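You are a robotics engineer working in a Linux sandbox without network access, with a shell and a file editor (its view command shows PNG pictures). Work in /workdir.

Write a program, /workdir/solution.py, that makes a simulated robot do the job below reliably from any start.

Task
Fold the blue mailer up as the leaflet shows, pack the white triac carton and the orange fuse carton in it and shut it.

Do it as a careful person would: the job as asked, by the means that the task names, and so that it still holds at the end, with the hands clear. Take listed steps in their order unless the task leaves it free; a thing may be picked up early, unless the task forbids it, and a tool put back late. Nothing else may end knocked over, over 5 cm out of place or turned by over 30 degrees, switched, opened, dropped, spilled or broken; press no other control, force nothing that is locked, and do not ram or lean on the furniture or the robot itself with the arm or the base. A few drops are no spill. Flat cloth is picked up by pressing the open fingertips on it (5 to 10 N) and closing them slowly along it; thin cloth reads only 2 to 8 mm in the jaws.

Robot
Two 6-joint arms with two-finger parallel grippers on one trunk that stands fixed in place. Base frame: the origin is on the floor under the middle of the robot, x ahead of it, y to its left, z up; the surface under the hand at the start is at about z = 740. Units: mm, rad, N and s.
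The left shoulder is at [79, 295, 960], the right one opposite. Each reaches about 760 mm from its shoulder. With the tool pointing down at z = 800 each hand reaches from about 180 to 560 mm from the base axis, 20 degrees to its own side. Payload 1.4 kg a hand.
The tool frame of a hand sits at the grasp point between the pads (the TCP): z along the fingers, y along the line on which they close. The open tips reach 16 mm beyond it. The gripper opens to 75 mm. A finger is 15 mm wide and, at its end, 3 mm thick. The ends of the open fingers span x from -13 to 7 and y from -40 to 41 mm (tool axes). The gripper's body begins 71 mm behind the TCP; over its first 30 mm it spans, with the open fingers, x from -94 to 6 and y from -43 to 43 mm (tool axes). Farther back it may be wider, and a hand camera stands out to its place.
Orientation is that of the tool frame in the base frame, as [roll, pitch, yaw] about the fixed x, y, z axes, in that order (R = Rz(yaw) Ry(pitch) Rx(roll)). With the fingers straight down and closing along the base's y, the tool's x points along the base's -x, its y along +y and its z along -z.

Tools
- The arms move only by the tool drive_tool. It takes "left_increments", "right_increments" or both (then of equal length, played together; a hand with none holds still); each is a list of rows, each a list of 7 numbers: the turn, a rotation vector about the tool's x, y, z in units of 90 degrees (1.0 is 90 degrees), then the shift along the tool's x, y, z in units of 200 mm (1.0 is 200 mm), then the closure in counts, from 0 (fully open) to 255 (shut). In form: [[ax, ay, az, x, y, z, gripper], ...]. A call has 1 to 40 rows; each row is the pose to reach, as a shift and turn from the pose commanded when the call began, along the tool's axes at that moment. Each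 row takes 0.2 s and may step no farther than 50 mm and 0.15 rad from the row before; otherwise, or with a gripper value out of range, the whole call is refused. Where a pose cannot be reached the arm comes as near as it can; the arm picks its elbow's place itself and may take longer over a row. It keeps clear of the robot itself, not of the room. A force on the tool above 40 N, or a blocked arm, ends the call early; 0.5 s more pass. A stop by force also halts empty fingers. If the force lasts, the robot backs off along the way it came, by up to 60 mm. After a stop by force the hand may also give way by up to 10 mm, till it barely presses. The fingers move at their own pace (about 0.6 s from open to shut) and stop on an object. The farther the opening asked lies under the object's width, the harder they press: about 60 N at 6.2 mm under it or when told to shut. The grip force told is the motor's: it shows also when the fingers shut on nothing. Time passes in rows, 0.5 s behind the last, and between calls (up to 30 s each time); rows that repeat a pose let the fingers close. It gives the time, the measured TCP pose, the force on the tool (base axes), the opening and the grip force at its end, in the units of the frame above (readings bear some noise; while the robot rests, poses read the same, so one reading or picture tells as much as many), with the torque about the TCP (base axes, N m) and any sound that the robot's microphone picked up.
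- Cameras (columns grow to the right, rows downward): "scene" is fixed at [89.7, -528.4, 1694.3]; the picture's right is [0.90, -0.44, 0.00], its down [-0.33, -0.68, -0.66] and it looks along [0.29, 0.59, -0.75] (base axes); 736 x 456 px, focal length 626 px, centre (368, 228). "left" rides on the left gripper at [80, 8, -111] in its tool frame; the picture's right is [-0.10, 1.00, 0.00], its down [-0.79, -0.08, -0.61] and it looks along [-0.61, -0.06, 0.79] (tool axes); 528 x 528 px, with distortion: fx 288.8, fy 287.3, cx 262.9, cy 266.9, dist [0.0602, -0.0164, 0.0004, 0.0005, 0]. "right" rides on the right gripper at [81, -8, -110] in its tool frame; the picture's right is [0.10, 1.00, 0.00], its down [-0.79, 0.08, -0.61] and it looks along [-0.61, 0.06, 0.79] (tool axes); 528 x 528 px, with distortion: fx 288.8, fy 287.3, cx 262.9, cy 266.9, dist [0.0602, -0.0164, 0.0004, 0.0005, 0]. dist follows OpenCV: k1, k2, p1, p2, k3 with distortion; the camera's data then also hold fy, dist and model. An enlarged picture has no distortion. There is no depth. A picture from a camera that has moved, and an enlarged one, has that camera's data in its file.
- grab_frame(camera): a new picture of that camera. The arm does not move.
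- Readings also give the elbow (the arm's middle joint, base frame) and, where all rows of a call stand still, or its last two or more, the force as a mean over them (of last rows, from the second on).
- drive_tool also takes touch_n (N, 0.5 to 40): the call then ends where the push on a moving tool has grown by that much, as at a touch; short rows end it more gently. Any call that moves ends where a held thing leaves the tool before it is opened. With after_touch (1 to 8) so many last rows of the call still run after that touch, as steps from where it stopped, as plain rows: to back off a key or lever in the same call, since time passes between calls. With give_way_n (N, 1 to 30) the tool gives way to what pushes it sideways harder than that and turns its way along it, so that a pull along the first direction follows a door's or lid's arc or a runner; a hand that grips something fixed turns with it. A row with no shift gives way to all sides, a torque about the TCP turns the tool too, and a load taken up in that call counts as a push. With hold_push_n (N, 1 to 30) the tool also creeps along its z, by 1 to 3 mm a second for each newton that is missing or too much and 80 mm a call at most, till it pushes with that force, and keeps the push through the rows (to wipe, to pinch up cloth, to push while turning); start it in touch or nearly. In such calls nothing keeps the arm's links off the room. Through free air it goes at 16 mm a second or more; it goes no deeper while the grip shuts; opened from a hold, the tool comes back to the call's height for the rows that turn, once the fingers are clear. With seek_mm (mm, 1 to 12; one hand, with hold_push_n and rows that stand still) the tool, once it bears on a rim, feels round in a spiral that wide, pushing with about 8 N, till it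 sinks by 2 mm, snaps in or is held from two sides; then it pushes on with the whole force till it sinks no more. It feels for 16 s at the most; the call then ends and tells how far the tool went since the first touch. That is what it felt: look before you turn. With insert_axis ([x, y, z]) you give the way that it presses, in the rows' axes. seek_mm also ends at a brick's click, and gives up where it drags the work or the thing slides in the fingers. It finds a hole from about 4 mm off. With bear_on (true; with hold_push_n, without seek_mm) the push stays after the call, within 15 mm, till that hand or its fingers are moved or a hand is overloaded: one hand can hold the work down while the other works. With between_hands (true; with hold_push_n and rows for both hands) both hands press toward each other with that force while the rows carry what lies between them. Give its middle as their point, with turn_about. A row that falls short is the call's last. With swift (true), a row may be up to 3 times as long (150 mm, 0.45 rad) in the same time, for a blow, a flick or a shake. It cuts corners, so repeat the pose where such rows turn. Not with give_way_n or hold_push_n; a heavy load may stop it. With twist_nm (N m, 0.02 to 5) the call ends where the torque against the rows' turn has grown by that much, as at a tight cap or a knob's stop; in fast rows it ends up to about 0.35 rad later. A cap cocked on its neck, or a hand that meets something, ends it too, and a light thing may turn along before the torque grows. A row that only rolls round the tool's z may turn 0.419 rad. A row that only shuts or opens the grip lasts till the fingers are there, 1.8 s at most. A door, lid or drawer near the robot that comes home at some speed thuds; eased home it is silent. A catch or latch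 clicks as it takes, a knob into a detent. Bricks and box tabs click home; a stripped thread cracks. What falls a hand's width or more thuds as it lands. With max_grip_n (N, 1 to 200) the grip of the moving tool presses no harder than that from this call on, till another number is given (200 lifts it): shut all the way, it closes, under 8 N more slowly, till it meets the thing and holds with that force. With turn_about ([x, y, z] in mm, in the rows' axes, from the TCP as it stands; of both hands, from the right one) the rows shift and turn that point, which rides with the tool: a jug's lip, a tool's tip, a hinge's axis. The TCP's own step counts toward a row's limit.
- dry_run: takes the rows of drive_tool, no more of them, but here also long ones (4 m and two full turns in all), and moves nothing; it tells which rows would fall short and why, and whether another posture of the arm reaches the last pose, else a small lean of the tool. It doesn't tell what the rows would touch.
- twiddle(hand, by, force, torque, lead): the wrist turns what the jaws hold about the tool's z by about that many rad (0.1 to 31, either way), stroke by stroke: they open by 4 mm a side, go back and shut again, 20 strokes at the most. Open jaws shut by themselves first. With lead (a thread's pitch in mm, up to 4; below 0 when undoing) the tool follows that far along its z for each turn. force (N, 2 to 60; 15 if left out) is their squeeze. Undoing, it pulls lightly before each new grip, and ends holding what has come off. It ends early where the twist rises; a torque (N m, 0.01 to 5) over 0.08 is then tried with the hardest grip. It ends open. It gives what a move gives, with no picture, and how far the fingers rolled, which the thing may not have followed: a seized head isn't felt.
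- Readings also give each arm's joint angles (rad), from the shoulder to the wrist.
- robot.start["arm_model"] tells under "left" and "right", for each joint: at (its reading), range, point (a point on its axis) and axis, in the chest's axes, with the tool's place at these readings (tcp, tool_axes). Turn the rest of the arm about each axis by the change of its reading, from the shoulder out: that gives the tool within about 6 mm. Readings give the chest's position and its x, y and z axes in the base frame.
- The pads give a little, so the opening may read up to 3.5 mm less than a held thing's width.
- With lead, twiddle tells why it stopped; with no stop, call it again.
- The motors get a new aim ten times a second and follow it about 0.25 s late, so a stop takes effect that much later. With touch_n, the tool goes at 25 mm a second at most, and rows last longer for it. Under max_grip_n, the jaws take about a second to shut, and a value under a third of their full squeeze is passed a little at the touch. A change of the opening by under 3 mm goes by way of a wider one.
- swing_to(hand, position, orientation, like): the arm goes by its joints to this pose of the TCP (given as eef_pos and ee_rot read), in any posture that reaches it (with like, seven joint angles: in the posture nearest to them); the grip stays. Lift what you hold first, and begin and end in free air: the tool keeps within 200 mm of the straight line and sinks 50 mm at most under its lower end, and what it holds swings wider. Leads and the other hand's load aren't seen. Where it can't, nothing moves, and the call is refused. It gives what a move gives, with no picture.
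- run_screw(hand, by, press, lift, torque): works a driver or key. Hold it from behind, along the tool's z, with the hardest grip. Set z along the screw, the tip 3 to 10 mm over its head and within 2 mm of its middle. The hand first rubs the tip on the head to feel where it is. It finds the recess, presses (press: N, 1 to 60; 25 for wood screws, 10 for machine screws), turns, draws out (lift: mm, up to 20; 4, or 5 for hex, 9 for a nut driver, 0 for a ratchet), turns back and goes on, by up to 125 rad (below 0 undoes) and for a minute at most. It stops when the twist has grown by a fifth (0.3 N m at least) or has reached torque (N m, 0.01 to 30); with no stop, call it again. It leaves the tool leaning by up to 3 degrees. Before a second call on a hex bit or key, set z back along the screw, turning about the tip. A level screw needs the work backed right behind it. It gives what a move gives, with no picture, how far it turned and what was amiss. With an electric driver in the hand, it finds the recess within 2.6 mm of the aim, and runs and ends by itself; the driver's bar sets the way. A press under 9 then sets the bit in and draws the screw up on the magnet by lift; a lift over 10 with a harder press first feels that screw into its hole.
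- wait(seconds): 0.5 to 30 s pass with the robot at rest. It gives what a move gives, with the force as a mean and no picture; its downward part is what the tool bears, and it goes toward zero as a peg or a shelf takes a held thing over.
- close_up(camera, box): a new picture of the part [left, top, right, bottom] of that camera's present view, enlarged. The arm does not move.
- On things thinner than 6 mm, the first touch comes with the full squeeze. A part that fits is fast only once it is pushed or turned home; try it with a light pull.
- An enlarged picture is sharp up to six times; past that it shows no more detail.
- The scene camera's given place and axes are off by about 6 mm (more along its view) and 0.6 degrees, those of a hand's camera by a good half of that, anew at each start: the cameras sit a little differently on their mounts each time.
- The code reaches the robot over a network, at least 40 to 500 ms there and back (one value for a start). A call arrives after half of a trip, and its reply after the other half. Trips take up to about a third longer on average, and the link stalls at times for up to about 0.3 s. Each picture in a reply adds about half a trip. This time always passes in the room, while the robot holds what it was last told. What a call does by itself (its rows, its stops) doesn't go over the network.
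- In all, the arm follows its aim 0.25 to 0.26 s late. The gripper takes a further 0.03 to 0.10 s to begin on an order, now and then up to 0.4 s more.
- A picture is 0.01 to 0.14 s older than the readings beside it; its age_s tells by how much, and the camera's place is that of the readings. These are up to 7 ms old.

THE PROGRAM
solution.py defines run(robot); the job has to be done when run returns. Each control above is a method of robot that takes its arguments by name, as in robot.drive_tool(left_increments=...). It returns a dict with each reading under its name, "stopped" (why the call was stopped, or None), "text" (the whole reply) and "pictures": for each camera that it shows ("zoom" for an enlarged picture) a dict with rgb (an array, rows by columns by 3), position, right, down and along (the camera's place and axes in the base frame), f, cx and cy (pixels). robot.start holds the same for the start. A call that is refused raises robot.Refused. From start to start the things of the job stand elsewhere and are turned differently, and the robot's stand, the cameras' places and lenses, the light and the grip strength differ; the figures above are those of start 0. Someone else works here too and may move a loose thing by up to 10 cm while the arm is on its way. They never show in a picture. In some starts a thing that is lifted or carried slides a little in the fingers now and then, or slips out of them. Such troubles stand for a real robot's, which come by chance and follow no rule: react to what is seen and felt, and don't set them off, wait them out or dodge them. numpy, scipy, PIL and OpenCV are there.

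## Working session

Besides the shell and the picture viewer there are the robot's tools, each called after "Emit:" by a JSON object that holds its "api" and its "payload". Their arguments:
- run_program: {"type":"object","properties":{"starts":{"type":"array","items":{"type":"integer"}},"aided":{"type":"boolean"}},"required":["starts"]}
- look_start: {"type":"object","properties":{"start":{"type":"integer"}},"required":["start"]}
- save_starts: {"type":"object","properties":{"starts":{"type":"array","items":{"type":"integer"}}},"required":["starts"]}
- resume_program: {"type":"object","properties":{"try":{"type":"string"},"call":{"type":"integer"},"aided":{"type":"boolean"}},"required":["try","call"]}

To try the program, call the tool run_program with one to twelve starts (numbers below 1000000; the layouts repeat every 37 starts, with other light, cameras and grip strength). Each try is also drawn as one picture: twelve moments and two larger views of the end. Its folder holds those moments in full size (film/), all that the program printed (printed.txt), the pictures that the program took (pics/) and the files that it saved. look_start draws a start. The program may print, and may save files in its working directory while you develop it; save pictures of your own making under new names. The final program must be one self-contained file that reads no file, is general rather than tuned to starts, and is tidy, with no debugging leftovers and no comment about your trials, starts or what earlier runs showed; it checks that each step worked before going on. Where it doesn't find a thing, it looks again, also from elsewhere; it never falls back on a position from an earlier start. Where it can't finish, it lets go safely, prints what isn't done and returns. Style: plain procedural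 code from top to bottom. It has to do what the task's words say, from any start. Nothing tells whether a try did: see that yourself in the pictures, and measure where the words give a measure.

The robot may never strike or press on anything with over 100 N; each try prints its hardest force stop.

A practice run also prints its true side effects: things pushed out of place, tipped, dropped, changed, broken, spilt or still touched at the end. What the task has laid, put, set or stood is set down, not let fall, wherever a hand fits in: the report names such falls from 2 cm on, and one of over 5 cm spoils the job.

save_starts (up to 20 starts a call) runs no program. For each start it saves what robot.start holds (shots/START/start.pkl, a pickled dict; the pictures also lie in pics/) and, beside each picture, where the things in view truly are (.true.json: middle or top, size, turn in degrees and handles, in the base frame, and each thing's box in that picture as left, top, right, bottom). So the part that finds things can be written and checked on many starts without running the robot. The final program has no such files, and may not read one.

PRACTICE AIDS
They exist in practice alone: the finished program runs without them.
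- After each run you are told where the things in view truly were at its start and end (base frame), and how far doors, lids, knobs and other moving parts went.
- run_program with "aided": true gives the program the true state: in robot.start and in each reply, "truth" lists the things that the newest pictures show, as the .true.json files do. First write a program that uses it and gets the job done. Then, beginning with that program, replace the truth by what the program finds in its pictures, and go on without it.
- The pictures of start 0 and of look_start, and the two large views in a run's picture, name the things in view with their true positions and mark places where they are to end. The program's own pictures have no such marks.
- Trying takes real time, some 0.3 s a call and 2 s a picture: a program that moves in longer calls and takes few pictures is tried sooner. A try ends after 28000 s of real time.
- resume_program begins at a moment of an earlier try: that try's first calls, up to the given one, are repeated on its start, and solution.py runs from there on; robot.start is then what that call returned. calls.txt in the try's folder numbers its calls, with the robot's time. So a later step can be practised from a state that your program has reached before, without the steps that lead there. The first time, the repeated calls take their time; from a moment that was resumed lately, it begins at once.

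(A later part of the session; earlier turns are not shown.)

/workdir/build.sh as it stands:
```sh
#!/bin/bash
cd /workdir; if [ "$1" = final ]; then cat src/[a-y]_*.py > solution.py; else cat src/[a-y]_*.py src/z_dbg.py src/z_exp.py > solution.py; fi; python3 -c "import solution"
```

```bash
cd /workdir; cp dev/z_full.py src/z_exp.py; cat src/z_exp.py; ./build.sh
```

```text
def run(robot): _run(Spy(robot))
```

Emit:
{"api": "run_program", "payload": {"starts": [0,1,2,3,6,9,10,11,12,14], "aided": true}}

```text
start 0: the program ran to its end; ended at 975 s after 505 calls; force stops 0; side effects: none; picture: runs/060_start0/film.png
truly, at the start (base frame, mm): blue mailer middle [379.0, 131.0, 741.0], turned -107.0 degrees; blue mailer inside top [383.0, 130.0, 743.0], turned -107.0 degrees; orange fuse carton middle [470.0, -114.0, 749.0], turned -42.0 degrees; blue mailer left front ear middle [331.0, 266.0, 741.0], turned to -0.0 degrees (shut 90.0, open 0.0); cartridge fuse middle [369.0, -580.0, 751.0], turned -90.0 degrees; blue mailer front wall middle [296.0, 157.0, 741.0], turned to 0.0 degrees (shut 90.0, open 0.0); cartridge fuse middle [413.0, -580.0, 751.0], turned -90.0 degrees; fuse rest middle [390.0, -580.0, 745.0], turned -90.0 degrees; scrap tray middle [335.0, -405.0, 751.0], turned -90.0 degrees; blue mailer left outer wall middle [415.0, 250.0, 741.0], turned to -0.0 degrees (shut 90.0, open 0.0); blue mailer left wall top middle [425.0, 282.0, 741.0], turned to 0.0 degrees (shut 90.0, open 0.0); ring choke middle [365.0, -650.0, 746.0], turned -90.0 degrees; blue mailer left inner wall middle [435.0, 314.0, 741.0], turned to 0.0 degrees (shut 90.0, open 0.0); blue mailer left back ear middle [495.0, 216.0, 741.0], turned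 to 0.0 degrees (shut 90.0, open 0.0); ring choke middle [425.0, -650.0, 746.0], turned -90.0 degrees; blue mailer back wall middle [462.0, 106.0, 741.0], turned to -0.0 degrees (shut 90.0, open 0.0)
truly, at the end (base frame, mm): white triac carton middle [403.0, 160.0, 752.0], turned 2.0 degrees; scrap tray middle [335.0, -405.0, 751.0], turned -90.0 degrees; cartridge fuse middle [369.0, -580.0, 751.0], turned -90.0 degrees; blue mailer left wall top middle [394.0, 217.0, 803.0], turned to 80.6 degrees (shut 90.0, open 0.0); scorched processor middle [335.0, -225.0, 757.0], turned -90.0 degrees; blue mailer left front ear middle [361.0, 216.0, 772.0], turned to 89.5 degrees (shut 90.0, open 0.0); fuse rest middle [390.0, -580.0, 745.0], turned -90.0 degrees; chip stand middle [335.0, -225.0, 747.0], turned -90.0 degrees; cartridge fuse middle [413.0, -580.0, 751.0], turned -90.0 degrees; blue mailer left outer wall middle [394.0, 220.0, 772.0], turned to 89.6 degrees (shut 90.0, open 0.0); red thumb nut middle [503.0, -370.0, 790.0], turned -90.0 degrees; blue mailer left inner wall middle [394.0, 213.0, 774.0], turned to 98.6 degrees (shut 90.0, open 0.0); blue mailer left lid wing middle [395.0, 208.0, 778.0], turned to 90.2 degrees (shut 90.0, open 0.0); finned cooler middle [503.0, -320.0, 780.0], turned -90.0 degrees; ring choke middle [365.0, -650.0, 746.0], turned -90.0 degrees; processor middle [503.0, -320.0, 764.0], turned -90.0 degrees
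truly, parts that move: blue mailer left front ear turns from 90 (shut) to 0 (open) degrees: -0 at the start, -27.9 to 154.7 on the way, 89.5 at the end; blue mailer front wall turns from 90 (shut) to 0 (open) degrees: 0 at the start, 0 to 146.8 on the way, 87.2 at the end; blue mailer left outer wall turns from 90 (shut) to 0 (open) degrees: -0 at the start, -0.3 to 90.4 on the way, 89.6 at the end; blue mailer left wall top turns from 90 (shut) to 0 (open) degrees: 0 at the start, 0 to 99.1 on the way, 80.6 at the end; blue mailer left inner wall turns from 90 (shut) to 0 (open) degrees: 0 at the start, 0 to 111 on the way, 98.6 at the end; blue mailer left back ear turns from 90 (shut) to 0 (open) degrees: 0 at the start, -13.5 to 149.7 on the way, 89.5 at the end; blue mailer back wall turns from 90 (shut) to 0 (open) degrees: -0 at the start, -0 to 92.4 on the way, 91.3 at the end; blue mailer right outer wall turns from 90 (shut) to 0 (open) degrees: -0 at the start, -0 to 90.4 on the way, 89.6 at the end
Not done: shut the lid (the lid does not stay shut).

start 1: the program ran to its end; ended at 1018 s after 483 calls; force stops 0; side effects: none; picture: runs/060_start1/film.png
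truly, at the start (base frame, mm): blue mailer middle [400.0, 34.0, 741.0], turned -110.0 degrees; white triac carton middle [378.0, -233.0, 749.0], turned -153.0 degrees; blue mailer inside top [404.0, 32.0, 743.0], turned -110.0 degrees; orange fuse carton middle [561.0, -236.0, 749.0], turned -49.0 degrees; scorched processor middle [335.0, -325.0, 757.0], turned -90.0 degrees; blue mailer right inner wall middle [336.0, -146.0, 741.0], turned to 0.0 degrees (shut 90.0, open 0.0); chip stand middle [335.0, -325.0, 747.0], turned -90.0 degrees; blue mailer right wall top middle [347.0, -115.0, 741.0], turned to 0.0 degrees (shut 90.0, open 0.0); blue mailer right outer wall middle [358.0, -83.0, 741.0], turned to -0.0 degrees (shut 90.0, open 0.0); blue mailer right back ear middle [442.0, -103.0, 741.0], turned to 0.0 degrees (shut 90.0, open 0.0); red thumb nut middle [503.0, -370.0, 790.0], turned -90.0 degrees; blue mailer right front ear middle [281.0, -45.0, 741.0], turned to -0.0 degrees (shut 90.0, open 0.0); finned cooler middle [503.0, -420.0, 780.0], turned -90.0 degrees; blue mailer right lid wing middle [528.0, -123.0, 741.0], turned to 0.0 degrees (shut 90.0, open 0.0); mainboard middle [495.0, -420.0, 760.0], turned -90.0 degrees; red thumb nut middle [503.0, -470.0, 790.0], turned -90.0 degrees
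truly, at the end (base frame, mm): scorched processor middle [335.0, -325.0, 757.0], turned -90.0 degrees; scrap tray middle [335.0, -505.0, 751.0], turned -90.0 degrees; chip stand middle [335.0, -325.0, 747.0], turned -90.0 degrees; red thumb nut middle [503.0, -370.0, 790.0], turned -90.0 degrees; red thumb nut middle [503.0, -470.0, 790.0], turned -90.0 degrees; blue mailer left wall top middle [396.0, 215.0, 803.0], turned to 81.6 degrees (shut 90.0, open 0.0); blue mailer left front ear middle [363.0, 215.0, 772.0], turned to 89.5 degrees (shut 90.0, open 0.0); finned cooler middle [503.0, -420.0, 780.0], turned -90.0 degrees; processor middle [503.0, -420.0, 764.0], turned -90.0 degrees; blue mailer left outer wall middle [396.0, 218.0, 772.0], turned to 89.6 degrees (shut 90.0, open 0.0); mainboard middle [495.0, -420.0, 760.0], turned -90.0 degrees; blue mailer left inner wall middle [396.0, 211.0, 774.0], turned to 97.6 degrees (shut 90.0, open 0.0); blue mailer left lid wing middle [397.0, 205.0, 778.0], turned to 96.0 degrees (shut 90.0, open 0.0); cartridge fuse middle [369.0, -680.0, 751.0], turned -90.0 degrees; fuse rest middle [390.0, -680.0, 745.0], turned -90.0 degrees; blue mailer front wall middle [339.0, 124.0, 772.0], turned to 87.4 degrees (shut 90.0, open 0.0)
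truly, parts that move: blue mailer right inner wall turns from 90 (shut) to 0 (open) degrees: 0 at the start, 0 to 107.9 on the way, 96.3 at the end; blue mailer right wall top turns from 90 (shut) to 0 (open) degrees: 0 at the start, 0 to 99.1 on the way, 82.9 at the end; blue mailer right outer wall turns from 90 (shut) to 0 (open) degrees: -0 at the start, -0 to 90.4 on the way, 89.6 at the end; blue mailer right back ear turns from 90 (shut) to 0 (open) degrees: 0 at the start, -27.8 to 153.2 on the way, 89.5 at the end; blue mailer right front ear turns from 90 (shut) to 0 (open) degrees: -0 at the start, -19.5 to 150.4 on the way, 89.5 at the end; blue mailer right lid wing turns from 90 (shut) to 0 (open) degrees: 0 at the start, -9.3 to 163.6 on the way, 92.8 at the end; blue mailer left inner wall turns from 90 (shut) to 0 (open) degrees: 0 at the start, 0 to 110.8 on the way, 97.6 at the end; blue mailer left front ear turns from 90 (shut) to 0 (open) degrees: -0 at the start, -26.7 to 152.9 on the way, 89.5 at the end
Not done: shut the lid (the lid does not stay shut).

start 2: the program ran to its end; ended at 950 s after 449 calls; force stops 0; side effects: none; picture: runs/060_start2/film.png
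truly, at the start (base frame, mm): blue mailer middle [368.0, 98.0, 741.0], turned -85.0 degrees; white triac carton middle [603.0, -196.0, 749.0], turned 68.0 degrees; blue mailer inside top [372.0, 99.0, 743.0], turned -85.0 degrees; orange fuse carton middle [418.0, -261.0, 749.0], turned 35.0 degrees; scorched processor middle [335.0, -325.0, 757.0], turned -90.0 degrees; chip stand middle [335.0, -325.0, 747.0], turned -90.0 degrees; blue mailer right inner wall middle [383.0, -92.0, 741.0], turned to 0.0 degrees (shut 90.0, open 0.0); red thumb nut middle [503.0, -370.0, 790.0], turned -90.0 degrees; blue mailer right wall top middle [381.0, -59.0, 741.0], turned to 0.0 degrees (shut 90.0, open 0.0); blue mailer right outer wall middle [378.0, -25.0, 741.0], turned to -0.0 degrees (shut 90.0, open 0.0); finned cooler middle [503.0, -420.0, 780.0], turned -90.0 degrees; blue mailer right front ear middle [292.0, -23.0, 741.0], turned to -0.0 degrees (shut 90.0, open 0.0); mainboard middle [495.0, -420.0, 760.0], turned -90.0 degrees; red thumb nut middle [503.0, -470.0, 790.0], turned -90.0 degrees; blue mailer right back ear middle [463.0, -9.0, 741.0], turned to 0.0 degrees (shut 90.0, open 0.0); blue mailer left inner wall middle [353.0, 289.0, 741.0], turned to 0.0 degrees (shut 90.0, open 0.0)
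truly, at the end (base frame, mm): white triac carton middle [395.0, 154.0, 752.0], turned 3.0 degrees; scorched processor middle [335.0, -325.0, 757.0], turned -90.0 degrees; scrap tray middle [335.0, -505.0, 751.0], turned -90.0 degrees; chip stand middle [335.0, -325.0, 747.0], turned -90.0 degrees; red thumb nut middle [503.0, -370.0, 790.0], turned -90.0 degrees; red thumb nut middle [503.0, -470.0, 790.0], turned -90.0 degrees; finned cooler middle [503.0, -420.0, 780.0], turned -90.0 degrees; blue mailer left wall top middle [390.0, 209.0, 803.0], turned to 81.0 degrees (shut 90.0, open 0.0); blue mailer left front ear middle [357.0, 207.0, 772.0], turned to 89.5 degrees (shut 90.0, open 0.0); processor middle [503.0, -420.0, 764.0], turned -90.0 degrees; blue mailer left outer wall middle [390.0, 212.0, 772.0], turned to 89.6 degrees (shut 90.0, open 0.0); mainboard middle [495.0, -420.0, 760.0], turned -90.0 degrees; blue mailer left inner wall middle [390.0, 205.0, 774.0], turned to 98.2 degrees (shut 90.0, open 0.0); blue mailer left lid wing middle [391.0, 201.0, 778.0], turned to 89.1 degrees (shut 90.0, open 0.0); cartridge fuse middle [369.0, -680.0, 751.0], turned -90.0 degrees; fuse rest middle [390.0, -680.0, 745.0], turned -90.0 degrees
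truly, parts that move: blue mailer right inner wall turns from 90 (shut) to 0 (open) degrees: 0 at the start, -0.1 to 112.6 on the way, 99 at the end; blue mailer right wall top turns from 90 (shut) to 0 (open) degrees: 0 at the start, -0.1 to 98.7 on the way, 80.3 at the end; blue mailer right outer wall turns from 90 (shut) to 0 (open) degrees: -0 at the start, -0 to 90.4 on the way, 89.6 at the end; blue mailer right front ear turns from 90 (shut) to 0 (open) degrees: -0 at the start, -20.1 to 151.4 on the way, 89.5 at the end; blue mailer right back ear turns from 90 (shut) to 0 (open) degrees: 0 at the start, -28 to 151.5 on the way, 89.5 at the end; blue mailer left inner wall turns from 90 (shut) to 0 (open) degrees: 0 at the start, 0 to 110.7 on the way, 98.2 at the end; blue mailer left wall top turns from 90 (shut) to 0 (open) degrees: 0 at the start, 0 to 98 on the way, 81 at the end; blue mailer back wall turns from 90 (shut) to 0 (open) degrees: -0 at the start, -0 to 92.4 on the way, 91.3 at the end
Not done: shut the lid (the lid does not stay shut).

start 3: the program ran to its end; ended at 1002 s after 501 calls; force stops 0; side effects: none; picture: runs/060_start3/film.png
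truly, at the start (base frame, mm): blue mailer middle [392.0, 69.0, 741.0], turned -108.0 degrees; white triac carton middle [323.0, -235.0, 749.0], turned -163.0 degrees; blue mailer inside top [395.0, 67.0, 743.0], turned -108.0 degrees; orange fuse carton middle [423.0, -233.0, 749.0], turned 35.0 degrees; scrap tray middle [335.0, -505.0, 751.0], turned -90.0 degrees; cartridge fuse middle [369.0, -680.0, 751.0], turned -90.0 degrees; blue mailer front wall middle [309.0, 96.0, 741.0], turned to 0.0 degrees (shut 90.0, open 0.0); fuse rest middle [390.0, -680.0, 745.0], turned -90.0 degrees; blue mailer left front ear middle [346.0, 205.0, 741.0], turned to -0.0 degrees (shut 90.0, open 0.0); cartridge fuse middle [413.0, -680.0, 751.0], turned -90.0 degrees; red thumb nut middle [503.0, -470.0, 790.0], turned -90.0 degrees; blue mailer left outer wall middle [431.0, 186.0, 741.0], turned to -0.0 degrees (shut 90.0, open 0.0); blue mailer right front ear middle [274.0, -14.0, 741.0], turned to -0.0 degrees (shut 90.0, open 0.0); ring choke middle [365.0, -750.0, 746.0], turned -90.0 degrees; blue mailer left wall top middle [441.0, 219.0, 741.0], turned to 0.0 degrees (shut 90.0, open 0.0); finned cooler middle [503.0, -420.0, 780.0], turned -90.0 degrees
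truly, at the end (base frame, mm): scorched processor middle [335.0, -325.0, 757.0], turned -90.0 degrees; scrap tray middle [335.0, -505.0, 751.0], turned -90.0 degrees; chip stand middle [335.0, -325.0, 747.0], turned -90.0 degrees; blue mailer left wall top middle [392.0, 223.0, 803.0], turned to 80.6 degrees (shut 90.0, open 0.0); blue mailer left front ear middle [359.0, 221.0, 772.0], turned to 89.5 degrees (shut 90.0, open 0.0); red thumb nut middle [503.0, -470.0, 790.0], turned -90.0 degrees; red thumb nut middle [503.0, -370.0, 790.0], turned -90.0 degrees; finned cooler middle [503.0, -420.0, 780.0], turned -90.0 degrees; blue mailer left outer wall middle [392.0, 226.0, 772.0], turned to 89.6 degrees (shut 90.0, open 0.0); blue mailer left inner wall middle [392.0, 219.0, 774.0], turned to 98.7 degrees (shut 90.0, open 0.0); blue mailer left lid wing middle [393.0, 214.0, 778.0], turned to 91.3 degrees (shut 90.0, open 0.0); processor middle [503.0, -420.0, 764.0], turned -90.0 degrees; mainboard middle [495.0, -420.0, 760.0], turned -90.0 degrees; cartridge fuse middle [369.0, -680.0, 751.0], turned -90.0 degrees; blue mailer front wall middle [340.0, 130.0, 772.0], turned to 87.5 degrees (shut 90.0, open 0.0); blue mailer tuck flap middle [344.0, 130.0, 771.0], turned to 88.4 degrees (shut 90.0, open 0.0)
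truly, parts that move: blue mailer front wall turns from 90 (shut) to 0 (open) degrees: 0 at the start, 0 to 145.7 on the way, 87.5 at the end; blue mailer left front ear turns from 90 (shut) to 0 (open) degrees: -0 at the start, -25.9 to 151.7 on the way, 89.5 at the end; blue mailer left outer wall turns from 90 (shut) to 0 (open) degrees: -0 at the start, -0.7 to 90.4 on the way, 89.6 at the end; blue mailer right front ear turns from 90 (shut) to 0 (open) degrees: -0 at the start, -18.3 to 148.2 on the way, 89.5 at the end; blue mailer left wall top turns from 90 (shut) to 0 (open) degrees: 0 at the start, 0 to 98 on the way, 80.6 at the end; blue mailer right outer wall turns from 90 (shut) to 0 (open) degrees: -0 at the start, -0 to 90.4 on the way, 89.6 at the end; blue mailer left back ear turns from 90 (shut) to 0 (open) degrees: 0 at the start, -13.4 to 152.3 on the way, 89.5 at the end; blue mailer back wall turns from 90 (shut) to 0 (open) degrees: -0 at the start, -0 to 92.4 on the way, 91.3 at the end
Not done: shut the lid (the lid does not stay shut).

start 6: the program ran to its end; ended at 1174 s after 561 calls; force stops 1, the hardest at 40 N; side effects: none; picture: runs/060_start6/film.png
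truly, at the start (base frame, mm): blue mailer middle [362.0, 169.0, 741.0], turned -89.0 degrees; white triac carton middle [530.0, -71.0, 749.0], turned -101.0 degrees; blue mailer inside top [366.0, 169.0, 743.0], turned -89.0 degrees; orange fuse carton middle [431.0, -131.0, 749.0], turned -103.0 degrees; blue mailer front wall middle [275.0, 168.0, 741.0], turned to 0.0 degrees (shut 90.0, open 0.0); scrap tray middle [335.0, -405.0, 751.0], turned -90.0 degrees; blue mailer left front ear middle [275.0, 282.0, 741.0], turned to -0.0 degrees (shut 90.0, open 0.0); blue mailer right front ear middle [277.0, 53.0, 741.0], turned to -0.0 degrees (shut 90.0, open 0.0); blue mailer left outer wall middle [360.0, 293.0, 741.0], turned to -0.0 degrees (shut 90.0, open 0.0); blue mailer right outer wall middle [363.0, 45.0, 741.0], turned to -0.0 degrees (shut 90.0, open 0.0); blue mailer back wall middle [449.0, 170.0, 741.0], turned to -0.0 degrees (shut 90.0, open 0.0); blue mailer left wall top middle [360.0, 326.0, 741.0], turned to 0.0 degrees (shut 90.0, open 0.0); blue mailer right wall top middle [364.0, 11.0, 741.0], turned to 0.0 degrees (shut 90.0, open 0.0); red thumb nut middle [503.0, -370.0, 790.0], turned -90.0 degrees; cartridge fuse middle [369.0, -580.0, 751.0], turned -90.0 degrees; blue mailer left back ear middle [446.0, 284.0, 741.0], turned to 0.0 degrees (shut 90.0, open 0.0)
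truly, at the end (base frame, mm): scrap tray middle [335.0, -405.0, 751.0], turned -90.0 degrees; cartridge fuse middle [369.0, -580.0, 751.0], turned -90.0 degrees; scorched processor middle [335.0, -225.0, 757.0], turned -90.0 degrees; fuse rest middle [390.0, -580.0, 745.0], turned -90.0 degrees; blue mailer left wall top middle [405.0, 207.0, 803.0], turned to 82.0 degrees (shut 90.0, open 0.0); chip stand middle [335.0, -225.0, 747.0], turned -90.0 degrees; blue mailer left front ear middle [372.0, 208.0, 772.0], turned to 89.5 degrees (shut 90.0, open 0.0); red thumb nut middle [503.0, -370.0, 790.0], turned -90.0 degrees; cartridge fuse middle [413.0, -580.0, 751.0], turned -90.0 degrees; blue mailer left outer wall middle [405.0, 211.0, 772.0], turned to 89.6 degrees (shut 90.0, open 0.0); blue mailer left inner wall middle [405.0, 203.0, 773.0], turned to 97.3 degrees (shut 90.0, open 0.0); blue mailer left lid wing middle [405.0, 198.0, 778.0], turned to 91.7 degrees (shut 90.0, open 0.0); finned cooler middle [503.0, -320.0, 780.0], turned -90.0 degrees; processor middle [503.0, -320.0, 764.0], turned -90.0 degrees; ring choke middle [365.0, -650.0, 746.0], turned -90.0 degrees; mainboard middle [495.0, -320.0, 760.0], turned -90.0 degrees
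truly, parts that move: blue mailer front wall turns from 90 (shut) to 0 (open) degrees: 0 at the start, 0 to 146.3 on the way, 87.1 at the end; blue mailer left front ear turns from 90 (shut) to 0 (open) degrees: -0 at the start, -27.9 to 155.8 on the way, 89.5 at the end; blue mailer right front ear turns from 90 (shut) to 0 (open) degrees: -0 at the start, -20.3 to 147.7 on the way, 89.5 at the end; blue mailer left outer wall turns from 90 (shut) to 0 (open) degrees: -0 at the start, -0 to 90.4 on the way, 89.6 at the end; blue mailer right outer wall turns from 90 (shut) to 0 (open) degrees: -0 at the start, -0 to 90.4 on the way, 89.6 at the end; blue mailer back wall turns from 90 (shut) to 0 (open) degrees: -0 at the start, -0 to 92.4 on the way, 91.3 at the end; blue mailer left wall top turns from 90 (shut) to 0 (open) degrees: 0 at the start, 0 to 98.1 on the way, 82 at the end; blue mailer right wall top turns from 90 (shut) to 0 (open) degrees: 0 at the start, -0.1 to 98.7 on the way, 81.4 at the end
Not done: shut the lid (the lid does not stay shut).

start 9: the program ran to its end; ended at 1044 s after 488 calls; force stops 0; side effects: none; picture: runs/060_start9/film.png
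truly, at the start (base frame, mm): blue mailer middle [396.0, 77.0, 741.0], turned -65.0 degrees; white triac carton middle [496.0, -202.0, 749.0], turned 170.0 degrees; blue mailer inside top [399.0, 79.0, 743.0], turned -65.0 degrees; orange fuse carton middle [618.0, -65.0, 749.0], turned 93.0 degrees; scrap tray middle [335.0, -455.0, 751.0], turned -90.0 degrees; blue mailer left front ear middle [270.0, 145.0, 741.0], turned to -0.0 degrees (shut 90.0, open 0.0); blue mailer front wall middle [317.0, 41.0, 741.0], turned to 0.0 degrees (shut 90.0, open 0.0); blue mailer left outer wall middle [344.0, 190.0, 741.0], turned to -0.0 degrees (shut 90.0, open 0.0); cartridge fuse middle [369.0, -630.0, 751.0], turned -90.0 degrees; blue mailer left wall top middle [329.0, 220.0, 741.0], turned to 0.0 degrees (shut 90.0, open 0.0); fuse rest middle [390.0, -630.0, 745.0], turned -90.0 degrees; cartridge fuse middle [413.0, -630.0, 751.0], turned -90.0 degrees; blue mailer left inner wall middle [315.0, 250.0, 741.0], turned to 0.0 degrees (shut 90.0, open 0.0); red thumb nut middle [503.0, -420.0, 790.0], turned -90.0 degrees; blue mailer left back ear middle [425.0, 217.0, 741.0], turned to 0.0 degrees (shut 90.0, open 0.0); blue mailer back wall middle [475.0, 114.0, 741.0], turned to -0.0 degrees (shut 90.0, open 0.0)
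truly, at the end (base frame, mm): white triac carton middle [402.0, 150.0, 752.0], turned -177.0 degrees; scrap tray middle [335.0, -455.0, 751.0], turned -90.0 degrees; scorched processor middle [335.0, -275.0, 757.0], turned -90.0 degrees; chip stand middle [335.0, -275.0, 747.0], turned -90.0 degrees; red thumb nut middle [503.0, -420.0, 790.0], turned -90.0 degrees; blue mailer left wall top middle [393.0, 206.0, 803.0], turned to 80.1 degrees (shut 90.0, open 0.0); blue mailer left front ear middle [360.0, 204.0, 772.0], turned to 89.5 degrees (shut 90.0, open 0.0); finned cooler middle [503.0, -370.0, 780.0], turned -90.0 degrees; red thumb nut middle [503.0, -320.0, 790.0], turned -90.0 degrees; blue mailer left outer wall middle [393.0, 209.0, 772.0], turned to 89.6 degrees (shut 90.0, open 0.0); processor middle [503.0, -370.0, 764.0], turned -90.0 degrees; cartridge fuse middle [369.0, -630.0, 751.0], turned -90.0 degrees; blue mailer left inner wall middle [394.0, 202.0, 774.0], turned to 99.1 degrees (shut 90.0, open 0.0); blue mailer left lid wing middle [394.0, 198.0, 778.0], turned to 89.0 degrees (shut 90.0, open 0.0); mainboard middle [495.0, -370.0, 760.0], turned -90.0 degrees; fuse rest middle [390.0, -630.0, 745.0], turned -90.0 degrees
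truly, parts that move: blue mailer left front ear turns from 90 (shut) to 0 (open) degrees: -0 at the start, -27.9 to 146.2 on the way, 89.5 at the end; blue mailer front wall turns from 90 (shut) to 0 (open) degrees: 0 at the start, 0 to 146.5 on the way, 86.9 at the end; blue mailer left outer wall turns from 90 (shut) to 0 (open) degrees: -0 at the start, -0 to 90.4 on the way, 89.6 at the end; blue mailer left wall top turns from 90 (shut) to 0 (open) degrees: 0 at the start, 0 to 97.8 on the way, 80.1 at the end; blue mailer left inner wall turns from 90 (shut) to 0 (open) degrees: 0 at the start, 0 to 110.6 on the way, 99.1 at the end; blue mailer left back ear turns from 90 (shut) to 0 (open) degrees: 0 at the start, -13.9 to 154.1 on the way, 89.5 at the end; blue mailer back wall turns from 90 (shut) to 0 (open) degrees: -0 at the start, -0 to 92.4 on the way, 91.3 at the end; blue mailer right front ear turns from 90 (shut) to 0 (open) degrees: -0 at the start, -21.6 to 152.7 on the way, 89.5 at the end
Not done: shut the lid (the lid does not stay shut).

start 10: the program ran to its end; ended at 872 s after 472 calls; force stops 1, the hardest at 40 N; side effects: none; picture: runs/060_start10/film.png
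truly, at the start (base frame, mm): blue mailer middle [403.0, 125.0, 741.0], turned -101.0 degrees; white triac carton middle [602.0, -236.0, 749.0], turned -163.0 degrees; blue mailer inside top [407.0, 124.0, 743.0], turned -101.0 degrees; orange fuse carton middle [494.0, -170.0, 749.0], turned 103.0 degrees; blue mailer front wall middle [318.0, 141.0, 741.0], turned to 0.0 degrees (shut 90.0, open 0.0); blue mailer right front ear middle [297.0, 28.0, 741.0], turned to -0.0 degrees (shut 90.0, open 0.0); scrap tray middle [385.0, -455.0, 751.0], turned -90.0 degrees; blue mailer right outer wall middle [379.0, 3.0, 741.0], turned to -0.0 degrees (shut 90.0, open 0.0); cartridge fuse middle [419.0, -630.0, 751.0], turned -90.0 degrees; blue mailer right wall top middle [373.0, -30.0, 741.0], turned to 0.0 degrees (shut 90.0, open 0.0); fuse rest middle [440.0, -630.0, 745.0], turned -90.0 degrees; blue mailer left front ear middle [341.0, 254.0, 741.0], turned to -0.0 degrees (shut 90.0, open 0.0); cartridge fuse middle [463.0, -630.0, 751.0], turned -90.0 degrees; blue mailer back wall middle [489.0, 108.0, 741.0], turned to -0.0 degrees (shut 90.0, open 0.0); blue mailer right inner wall middle [367.0, -63.0, 741.0], turned to 0.0 degrees (shut 90.0, open 0.0); blue mailer right back ear middle [465.0, -4.0, 741.0], turned to 0.0 degrees (shut 90.0, open 0.0)
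truly, at the end (base frame, mm): white triac carton middle [390.0, 163.0, 752.0], turned -176.0 degrees; scrap tray middle [385.0, -455.0, 751.0], turned -90.0 degrees; scorched processor middle [385.0, -275.0, 757.0], turned -90.0 degrees; chip stand middle [385.0, -275.0, 747.0], turned -90.0 degrees; blue mailer left wall top middle [386.0, 216.0, 803.0], turned to 80.2 degrees (shut 90.0, open 0.0); blue mailer left front ear middle [353.0, 214.0, 772.0], turned to 89.5 degrees (shut 90.0, open 0.0); blue mailer left outer wall middle [386.0, 220.0, 772.0], turned to 89.6 degrees (shut 90.0, open 0.0); blue mailer left inner wall middle [386.0, 213.0, 774.0], turned to 99.0 degrees (shut 90.0, open 0.0); blue mailer left lid wing middle [387.0, 206.0, 778.0], turned to 96.0 degrees (shut 90.0, open 0.0); cartridge fuse middle [419.0, -630.0, 751.0], turned -90.0 degrees; red thumb nut middle [553.0, -420.0, 790.0], turned -90.0 degrees; fuse rest middle [440.0, -630.0, 745.0], turned -90.0 degrees; finned cooler middle [553.0, -370.0, 780.0], turned -90.0 degrees; red thumb nut middle [553.0, -320.0, 790.0], turned -90.0 degrees; cartridge fuse middle [463.0, -630.0, 751.0], turned -90.0 degrees; processor middle [553.0, -370.0, 764.0], turned -90.0 degrees
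truly, parts that move: blue mailer front wall turns from 90 (shut) to 0 (open) degrees: 0 at the start, -0.1 to 146.8 on the way, 87 at the end; blue mailer right front ear turns from 90 (shut) to 0 (open) degrees: -0 at the start, -22.7 to 152.6 on the way, 89.5 at the end; blue mailer right outer wall turns from 90 (shut) to 0 (open) degrees: -0 at the start, -0 to 90.4 on the way, 89.6 at the end; blue mailer right wall top turns from 90 (shut) to 0 (open) degrees: 0 at the start, 0 to 93.4 on the way, 79.3 at the end; blue mailer left front ear turns from 90 (shut) to 0 (open) degrees: -0 at the start, -27.9 to 152.7 on the way, 89.5 at the end; blue mailer back wall turns from 90 (shut) to 0 (open) degrees: -0 at the start, -0 to 92.4 on the way, 91.3 at the end; blue mailer right inner wall turns from 90 (shut) to 0 (open) degrees: 0 at the start, 0 to 112.4 on the way, 99.9 at the end; blue mailer right back ear turns from 90 (shut) to 0 (open) degrees: 0 at the start, -27.8 to 145.9 on the way, 89.5 at the end
Not done: shut the lid (the lid does not stay shut).

start 11: the program ran to its end; ended at 600 s after 291 calls; force stops 1, the hardest at 40 N; side effects: none; picture: runs/060_start11/film.png
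truly, at the start (base frame, mm): blue mailer middle [490.0, 36.0, 741.0], turned -123.0 degrees; white triac carton middle [525.0, -308.0, 749.0], turned 157.0 degrees; blue mailer inside top [494.0, 34.0, 743.0], turned -123.0 degrees; orange fuse carton middle [621.0, -211.0, 749.0], turned -34.0 degrees; scrap tray middle [435.0, -555.0, 751.0], turned -90.0 degrees; scorched processor middle [435.0, -375.0, 757.0], turned -90.0 degrees; chip stand middle [435.0, -375.0, 747.0], turned -90.0 degrees; blue mailer left front ear middle [480.0, 179.0, 741.0], turned to -0.0 degrees (shut 90.0, open 0.0); cartridge fuse middle [469.0, -730.0, 751.0], turned -90.0 degrees; blue mailer left inner wall middle [593.0, 197.0, 741.0], turned to 0.0 degrees (shut 90.0, open 0.0); red thumb nut middle [603.0, -520.0, 790.0], turned -90.0 degrees; fuse rest middle [490.0, -730.0, 745.0], turned -90.0 degrees; blue mailer left wall top middle [575.0, 169.0, 741.0], turned to 0.0 degrees (shut 90.0, open 0.0); red thumb nut middle [603.0, -420.0, 790.0], turned -90.0 degrees; finned cooler middle [603.0, -470.0, 780.0], turned -90.0 degrees; cartridge fuse middle [513.0, -730.0, 751.0], turned -90.0 degrees
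truly, at the end (base frame, mm): blue mailer middle [316.0, 116.0, 796.0], turned -82.0 degrees; white triac carton middle [525.0, -308.0, 749.0], turned 157.0 degrees; blue mailer inside top [318.0, 116.0, 792.0], turned -82.0 degrees; orange fuse carton middle [616.0, -242.0, 749.0], turned 6.0 degrees; blue mailer left front ear middle [308.0, 231.0, 866.0], turned to -10.2 degrees (shut 90.0, open 0.0); blue mailer left outer wall middle [298.0, 239.0, 796.0], turned to 0.7 degrees (shut 90.0, open 0.0); scorched processor middle [435.0, -375.0, 757.0], turned -90.0 degrees; chip stand middle [435.0, -375.0, 747.0], turned -90.0 degrees; blue mailer left back ear middle [344.0, 236.0, 741.0], turned to 0.0 degrees (shut 90.0, open 0.0); scrap tray middle [435.0, -555.0, 751.0], turned -90.0 degrees; blue mailer left lid wing middle [432.0, 238.0, 742.0], turned to 0.2 degrees (shut 90.0, open 0.0); blue mailer front wall middle [327.0, 118.0, 863.0], turned to 80.9 degrees (shut 90.0, open 0.0); blue mailer back wall middle [362.0, 123.0, 742.0], turned to 74.1 degrees (shut 90.0, open 0.0); blue mailer lid middle [446.0, 135.0, 742.0], turned to -0.4 degrees (shut 90.0, open 0.0); red thumb nut middle [603.0, -420.0, 790.0], turned -90.0 degrees; finned cooler middle [603.0, -470.0, 780.0], turned -90.0 degrees
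truly, parts that move: blue mailer left front ear turns from 90 (shut) to 0 (open) degrees: -0 at the start, -23.1 to -0 on the way, -10.2 at the end; blue mailer left inner wall turns from 90 (shut) to 0 (open) degrees: 0 at the start, 0 to 0 on the way, 0 at the end; blue mailer left wall top turns from 90 (shut) to 0 (open) degrees: 0 at the start, 0 to 0.1 on the way, 0.1 at the end; blue mailer right inner wall turns from 90 (shut) to 0 (open) degrees: 0 at the start, -0.1 to 123.7 on the way, 71.9 at the end; blue mailer right wall top turns from 90 (shut) to 0 (open) degrees: 0 at the start, 0 to 62.3 on the way, 33 at the end; blue mailer front wall turns from 90 (shut) to 0 (open) degrees: 0 at the start, -0.8 to 144.7 on the way, 80.9 at the end; blue mailer left outer wall turns from 90 (shut) to 0 (open) degrees: -0 at the start, -0.1 to 2.7 on the way, 0.7 at the end; blue mailer right front ear turns from 90 (shut) to 0 (open) degrees: -0 at the start, -14.8 to 152.2 on the way, 85.5 at the end
Not done: fold the mailer, pack the cartons, shut the lid (the right side wall is not locked).

start 12: the program ran to its end; ended at 629 s after 305 calls; force stops 0; side effects: none; picture: runs/060_start12/film.png
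truly, at the start (base frame, mm): blue mailer middle [373.0, 213.0, 741.0], turned -107.0 degrees; white triac carton middle [450.0, -176.0, 749.0], turned -105.0 degrees; blue mailer inside top [377.0, 212.0, 743.0], turned -107.0 degrees; orange fuse carton middle [554.0, -33.0, 749.0], turned -46.0 degrees; scrap tray middle [335.0, -405.0, 751.0], turned -90.0 degrees; cartridge fuse middle [369.0, -580.0, 751.0], turned -90.0 degrees; red thumb nut middle [503.0, -370.0, 790.0], turned -90.0 degrees; blue mailer front wall middle [290.0, 239.0, 741.0], turned to 0.0 degrees (shut 90.0, open 0.0); fuse rest middle [390.0, -580.0, 745.0], turned -90.0 degrees; scorched processor middle [335.0, -225.0, 757.0], turned -90.0 degrees; cartridge fuse middle [413.0, -580.0, 751.0], turned -90.0 degrees; chip stand middle [335.0, -225.0, 747.0], turned -90.0 degrees; finned cooler middle [503.0, -320.0, 780.0], turned -90.0 degrees; blue mailer right front ear middle [257.0, 130.0, 741.0], turned to -0.0 degrees (shut 90.0, open 0.0); blue mailer left front ear middle [326.0, 349.0, 741.0], turned to -0.0 degrees (shut 90.0, open 0.0); blue mailer right outer wall middle [336.0, 95.0, 741.0], turned to -0.0 degrees (shut 90.0, open 0.0)
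truly, at the end (base frame, mm): blue mailer middle [259.0, 129.0, 796.0], turned -67.0 degrees; white triac carton middle [465.0, -172.0, 749.0], turned -163.0 degrees; blue mailer inside top [261.0, 130.0, 792.0], turned -67.0 degrees; orange fuse carton middle [593.0, -106.0, 749.0], turned 19.0 degrees; blue mailer left inner wall middle [186.0, 306.0, 797.0], turned to 1.1 degrees (shut 90.0, open 0.0); scrap tray middle [335.0, -405.0, 751.0], turned -90.0 degrees; blue mailer left front ear middle [222.0, 238.0, 867.0], turned to -11.9 degrees (shut 90.0, open 0.0); blue mailer left wall top middle [198.0, 275.0, 796.0], turned to 1.2 degrees (shut 90.0, open 0.0); blue mailer left outer wall middle [211.0, 243.0, 796.0], turned to 0.7 degrees (shut 90.0, open 0.0); blue mailer left back ear middle [255.0, 252.0, 742.0], turned to -0.1 degrees (shut 90.0, open 0.0); blue mailer left lid wing middle [339.0, 277.0, 742.0], turned to 0.7 degrees (shut 90.0, open 0.0); cartridge fuse middle [369.0, -580.0, 751.0], turned -90.0 degrees; scorched processor middle [335.0, -225.0, 757.0], turned -90.0 degrees; chip stand middle [335.0, -225.0, 747.0], turned -90.0 degrees; fuse rest middle [390.0, -580.0, 745.0], turned -90.0 degrees; red thumb nut middle [503.0, -370.0, 790.0], turned -90.0 degrees
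truly, parts that move: blue mailer front wall turns from 90 (shut) to 0 (open) degrees: 0 at the start, -0.1 to 145.6 on the way, 80.5 at the end; blue mailer right front ear turns from 90 (shut) to 0 (open) degrees: -0 at the start, -19 to 153.7 on the way, 86.6 at the end; blue mailer left front ear turns from 90 (shut) to 0 (open) degrees: -0 at the start, -25.8 to -0 on the way, -11.9 at the end; blue mailer right outer wall turns from 90 (shut) to 0 (open) degrees: -0 at the start, -0 to 90.5 on the way, 53.3 at the end; blue mailer right back ear turns from 90 (shut) to 0 (open) degrees: 0 at the start, -7 to 147.1 on the way, 82.2 at the end; blue mailer back wall turns from 90 (shut) to 0 (open) degrees: -0 at the start, -0 to 87 on the way, 74.8 at the end; blue mailer right wall top turns from 90 (shut) to 0 (open) degrees: 0 at the start, 0 to 63.6 on the way, 32.9 at the end; blue mailer right lid wing turns from 90 (shut) to 0 (open) degrees: 0 at the start, -9 to 10.9 on the way, 1 at the end
Not done: fold the mailer, pack the cartons, shut the lid (the right side wall is not locked).

start 14: the program ran to its end; ended at 164 s after 91 calls; force stops 0; side effects: none; picture: runs/060_start14/film.png
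truly, at the start (base frame, mm): blue mailer middle [353.0, 217.0, 741.0], turned -89.0 degrees; white triac carton middle [314.0, -62.0, 749.0], turned -84.0 degrees; blue mailer inside top [357.0, 217.0, 743.0], turned -89.0 degrees; orange fuse carton middle [563.0, -55.0, 749.0], turned 113.0 degrees; scrap tray middle [335.0, -355.0, 751.0], turned -90.0 degrees; blue mailer front wall middle [266.0, 216.0, 741.0], turned to -0.0 degrees (shut 90.0, open 0.0); blue mailer left front ear middle [265.0, 331.0, 741.0], turned to -0.0 degrees (shut 90.0, open 0.0); blue mailer left outer wall middle [351.0, 341.0, 741.0], turned to -0.0 degrees (shut 90.0, open 0.0); blue mailer back wall middle [440.0, 219.0, 741.0], turned to -0.0 degrees (shut 90.0, open 0.0); cartridge fuse middle [369.0, -530.0, 751.0], turned -90.0 degrees; blue mailer right front ear middle [269.0, 101.0, 741.0], turned to -0.0 degrees (shut 90.0, open 0.0); blue mailer left wall top middle [350.0, 375.0, 741.0], turned to 0.0 degrees (shut 90.0, open 0.0); blue mailer right outer wall middle [355.0, 93.0, 741.0], turned to -0.0 degrees (shut 90.0, open 0.0); blue mailer left back ear middle [437.0, 334.0, 741.0], turned to 0.0 degrees (shut 90.0, open 0.0); fuse rest middle [390.0, -530.0, 745.0], turned -90.0 degrees; cartridge fuse middle [413.0, -530.0, 751.0], turned -90.0 degrees
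truly, at the end (base frame, mm): blue mailer middle [353.0, 217.0, 741.0], turned -89.0 degrees; white triac carton middle [369.0, -252.0, 749.0], turned -171.0 degrees; blue mailer inside top [357.0, 217.0, 743.0], turned -89.0 degrees; orange fuse carton middle [496.0, 20.0, 749.0], turned 110.0 degrees; blue mailer left front ear middle [265.0, 331.0, 741.0], turned to -0.0 degrees (shut 90.0, open 0.0); scrap tray middle [335.0, -355.0, 751.0], turned -90.0 degrees; blue mailer left inner wall middle [350.0, 408.0, 741.0], turned to 0.0 degrees (shut 90.0, open 0.0); blue mailer left wall top middle [350.0, 375.0, 741.0], turned to 0.0 degrees (shut 90.0, open 0.0); blue mailer left outer wall middle [351.0, 341.0, 741.0], turned to -0.0 degrees (shut 90.0, open 0.0); cartridge fuse middle [369.0, -530.0, 751.0], turned -90.0 degrees; fuse rest middle [390.0, -530.0, 745.0], turned -90.0 degrees; cartridge fuse middle [413.0, -530.0, 751.0], turned -90.0 degrees; blue mailer left back ear middle [437.0, 334.0, 741.0], turned to 0.0 degrees (shut 90.0, open 0.0); blue mailer front wall middle [266.0, 216.0, 741.0], turned to -0.0 degrees (shut 90.0, open 0.0); ring choke middle [365.0, -600.0, 746.0], turned -90.0 degrees; red thumb nut middle [503.0, -320.0, 790.0], turned -90.0 degrees
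truly, parts that move: blue mailer front wall turns from 90 (shut) to 0 (open) degrees: -0 at the start, -0 to -0 on the way, -0 at the end; blue mailer left front ear turns from 90 (shut) to 0 (open) degrees: -0 at the start, -0 to -0 on the way, -0 at the end; blue mailer left outer wall turns from 90 (shut) to 0 (open) degrees: -0 at the start, -0 to -0 on the way, -0 at the end; blue mailer back wall turns from 90 (shut) to 0 (open) degrees: -0 at the start, -0 to -0 on the way, -0 at the end; blue mailer right front ear turns from 90 (shut) to 0 (open) degrees: -0 at the start, -0 to -0 on the way, -0 at the end; blue mailer left wall top turns from 90 (shut) to 0 (open) degrees: 0 at the start, 0 to 0 on the way, 0 at the end; blue mailer right outer wall turns from 90 (shut) to 0 (open) degrees: -0 at the start, -0 to -0 on the way, -0 at the end; blue mailer left back ear turns from 90 (shut) to 0 (open) degrees: 0 at the start, 0 to 0 on the way, 0 at the end
Not done: fold the mailer, pack the cartons, shut the lid (there is no free spot for the orange carton).
```

```bash
cd /workdir; for s in 0 1 2 3 6 9 10; do echo == $s; tail -32 runs/060_start$s/log.txt | grep -v "let_go\|rest:" | tail -7 | cut -c1-200; done
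```

```text
== 0
shut_lid:1866 #492 l [-23 -61 130] off [1 0 1] F [0 0 1] g60.1/0 
draw_back:1344 #493 r [169  -6 122] off [ 0  4 -2] F [0 0 0] g0.0/45 
stand_by:1263 #494 r [219 -21 129] off [-1 -1 -1] F [0 0 0] g0.0/44 
view_box:1270 #495 l [-101  -70  184] off [1 0 1] F [ 0  0 -1] g75.1/0 
  MEASURE #496 l True moved [ 1.3  0.8 -0. ] {'lid': 99} err [ 2.9  2.1 -0. ]
stand_by:1263 #497 l [-219  -20  130] off [1 0 0] F [0 0 1] g75.1/0 
Not done: shut the lid (the lid does not stay shut).
== 1
shut_lid:1866 #468 l [-25 -60 129] off [-1 -1  0] F [1 0 0] g60.2/0 
draw_back:1344 #469 r [170 -10 121] off [ 1  0 -3] F [0 0 0] g0.0/43 
stand_by:1263 #471 r [221 -22 129] off [ 1 -2 -1] F [0 0 0] g0.0/44 
view_box:1270 #473 l [-102  -71  183] off [ 0 -2  0] F [0 0 0] g75.0/0 
  MEASURE #474 l True moved [ 1.1  0.6 -0.4] {'lid': 102} err [ 1.7  1.  -0.1]
stand_by:1263 #475 l [-220  -21  130] off [ 0 -1  0] F [ 0  0 -1] g75.0/0 
Not done: shut the lid (the lid does not stay shut).
== 2
shut_lid:1866 #434 l [-24 -63 128] off [ 0 -2 -2] F [0 0 0] g59.4/0 
draw_back:1344 #435 r [169 -11 122] off [ 0 -1 -2] F [0 0 0] g0.0/39 
stand_by:1263 #437 r [220 -21 129] off [ 0 -1 -1] F [0 0 0] g0.0/40 
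view_box:1270 #439 l [-102  -71  183] off [ 0 -1  0] F [0 0 0] g74.5/0 
  MEASURE #440 l True moved [-1.8  0.8  0.5] {'lid': 99} err [ 1.8  1.4 -0.4]
stand_by:1263 #441 l [-219  -22  129] off [ 1 -2 -1] F [0 0 1] g74.5/0 
Not done: shut the lid (the lid does not stay shut).
== 3
shut_lid:1866 #488 l [-25 -60 129] off [-2  0 -1] F [ 0 -1  1] g59.5/0 
draw_back:1344 #489 r [170 -12 122] off [ 1 -2 -2] F [0 0 0] g0.0/36 
stand_by:1263 #490 r [220 -20 129] off [ 0  0 -1] F [0 0 0] g0.0/37 
view_box:1270 #491 l [-102  -70  184] off [0 0 1] F [ 0  1 -1] g74.6/0 
  MEASURE #492 l True moved [ 3.4  1.9 -1. ] {'lid': 103} err [1.9 3.2 0.2]
stand_by:1263 #493 l [-220  -21  129] off [ 0 -1 -1] F [0 0 0] g74.6/0 
Not done: shut the lid (the lid does not stay shut).
== 6
shut_lid:1866 #546 l [-27 -64 128] off [-3  1 -2] F [ 1  1 -1] g59.8/0 
draw_back:1344 #547 r [169 -10 124] off [-1  0  0] F [0 0 0] g0.0/40 
stand_by:1263 #549 r [219 -21 130] off [-1 -1  0] F [0 0 0] g0.0/40 
view_box:1270 #551 l [-103  -69  186] off [-1  1  3] F [ 1  1 -2] g74.8/0 
  MEASURE #552 l True moved [ 4.1 -0.4 -1.1] {'lid': 104} err [0.5 0.2 0.5]
stand_by:1263 #553 l [-221  -22  129] off [-1 -2 -1] F [0 0 1] g74.8/0 
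Not done: shut the lid (the lid does not stay shut).
== 9
shut_lid:1866 #475 l [-25 -58 127] off [-1 -1 -2] F [-1 -1  2] g60.4/0 
draw_back:1344 #476 r [170 -11 120] off [ 1 -1 -4] F [1 0 0] g0.0/38 
stand_by:1263 #477 r [218 -22 129] off [-2 -2 -1] F [1 0 2] g0.0/38 
view_box:1270 #478 l [-102  -69  181] off [ 0  1 -1] F [ 0 -1  1] g74.9/0 
  MEASURE #479 l True moved [-1.2  1.5  0.6] {'lid': 104} err [1.8 2.2 0.3]
stand_by:1263 #480 l [-220  -21  131] off [ 0 -1  1] F [0 0 0] g74.9/0 
Not done: shut the lid (the lid does not stay shut).
== 10
shut_lid:1866 #457 l [-25 -62 129] off [-1 -2  0] F [0 0 1] g60.2/0 
draw_back:1344 #458 r [207 -46  61] off [ 3 -1 -2] F [0 0 2] g0.0/0 
stand_by:1263 #460 r [221 -22 130] off [ 1 -2  0] F [0 0 0] g0.0/0 
view_box:1270 #462 l [-102  -69  184] off [0 0 1] F [0 0 0] g75.0/0 
  MEASURE #463 l True moved [ 4.2 -1.6  0.9] {'lid': 105} err [2.9 2.1 0.1]
stand_by:1263 #464 l [-220  -20  130] off [0 0 0] F [ 0  0 -1] g75.0/0 
Not done: shut the lid (the lid does not stay shut).
```

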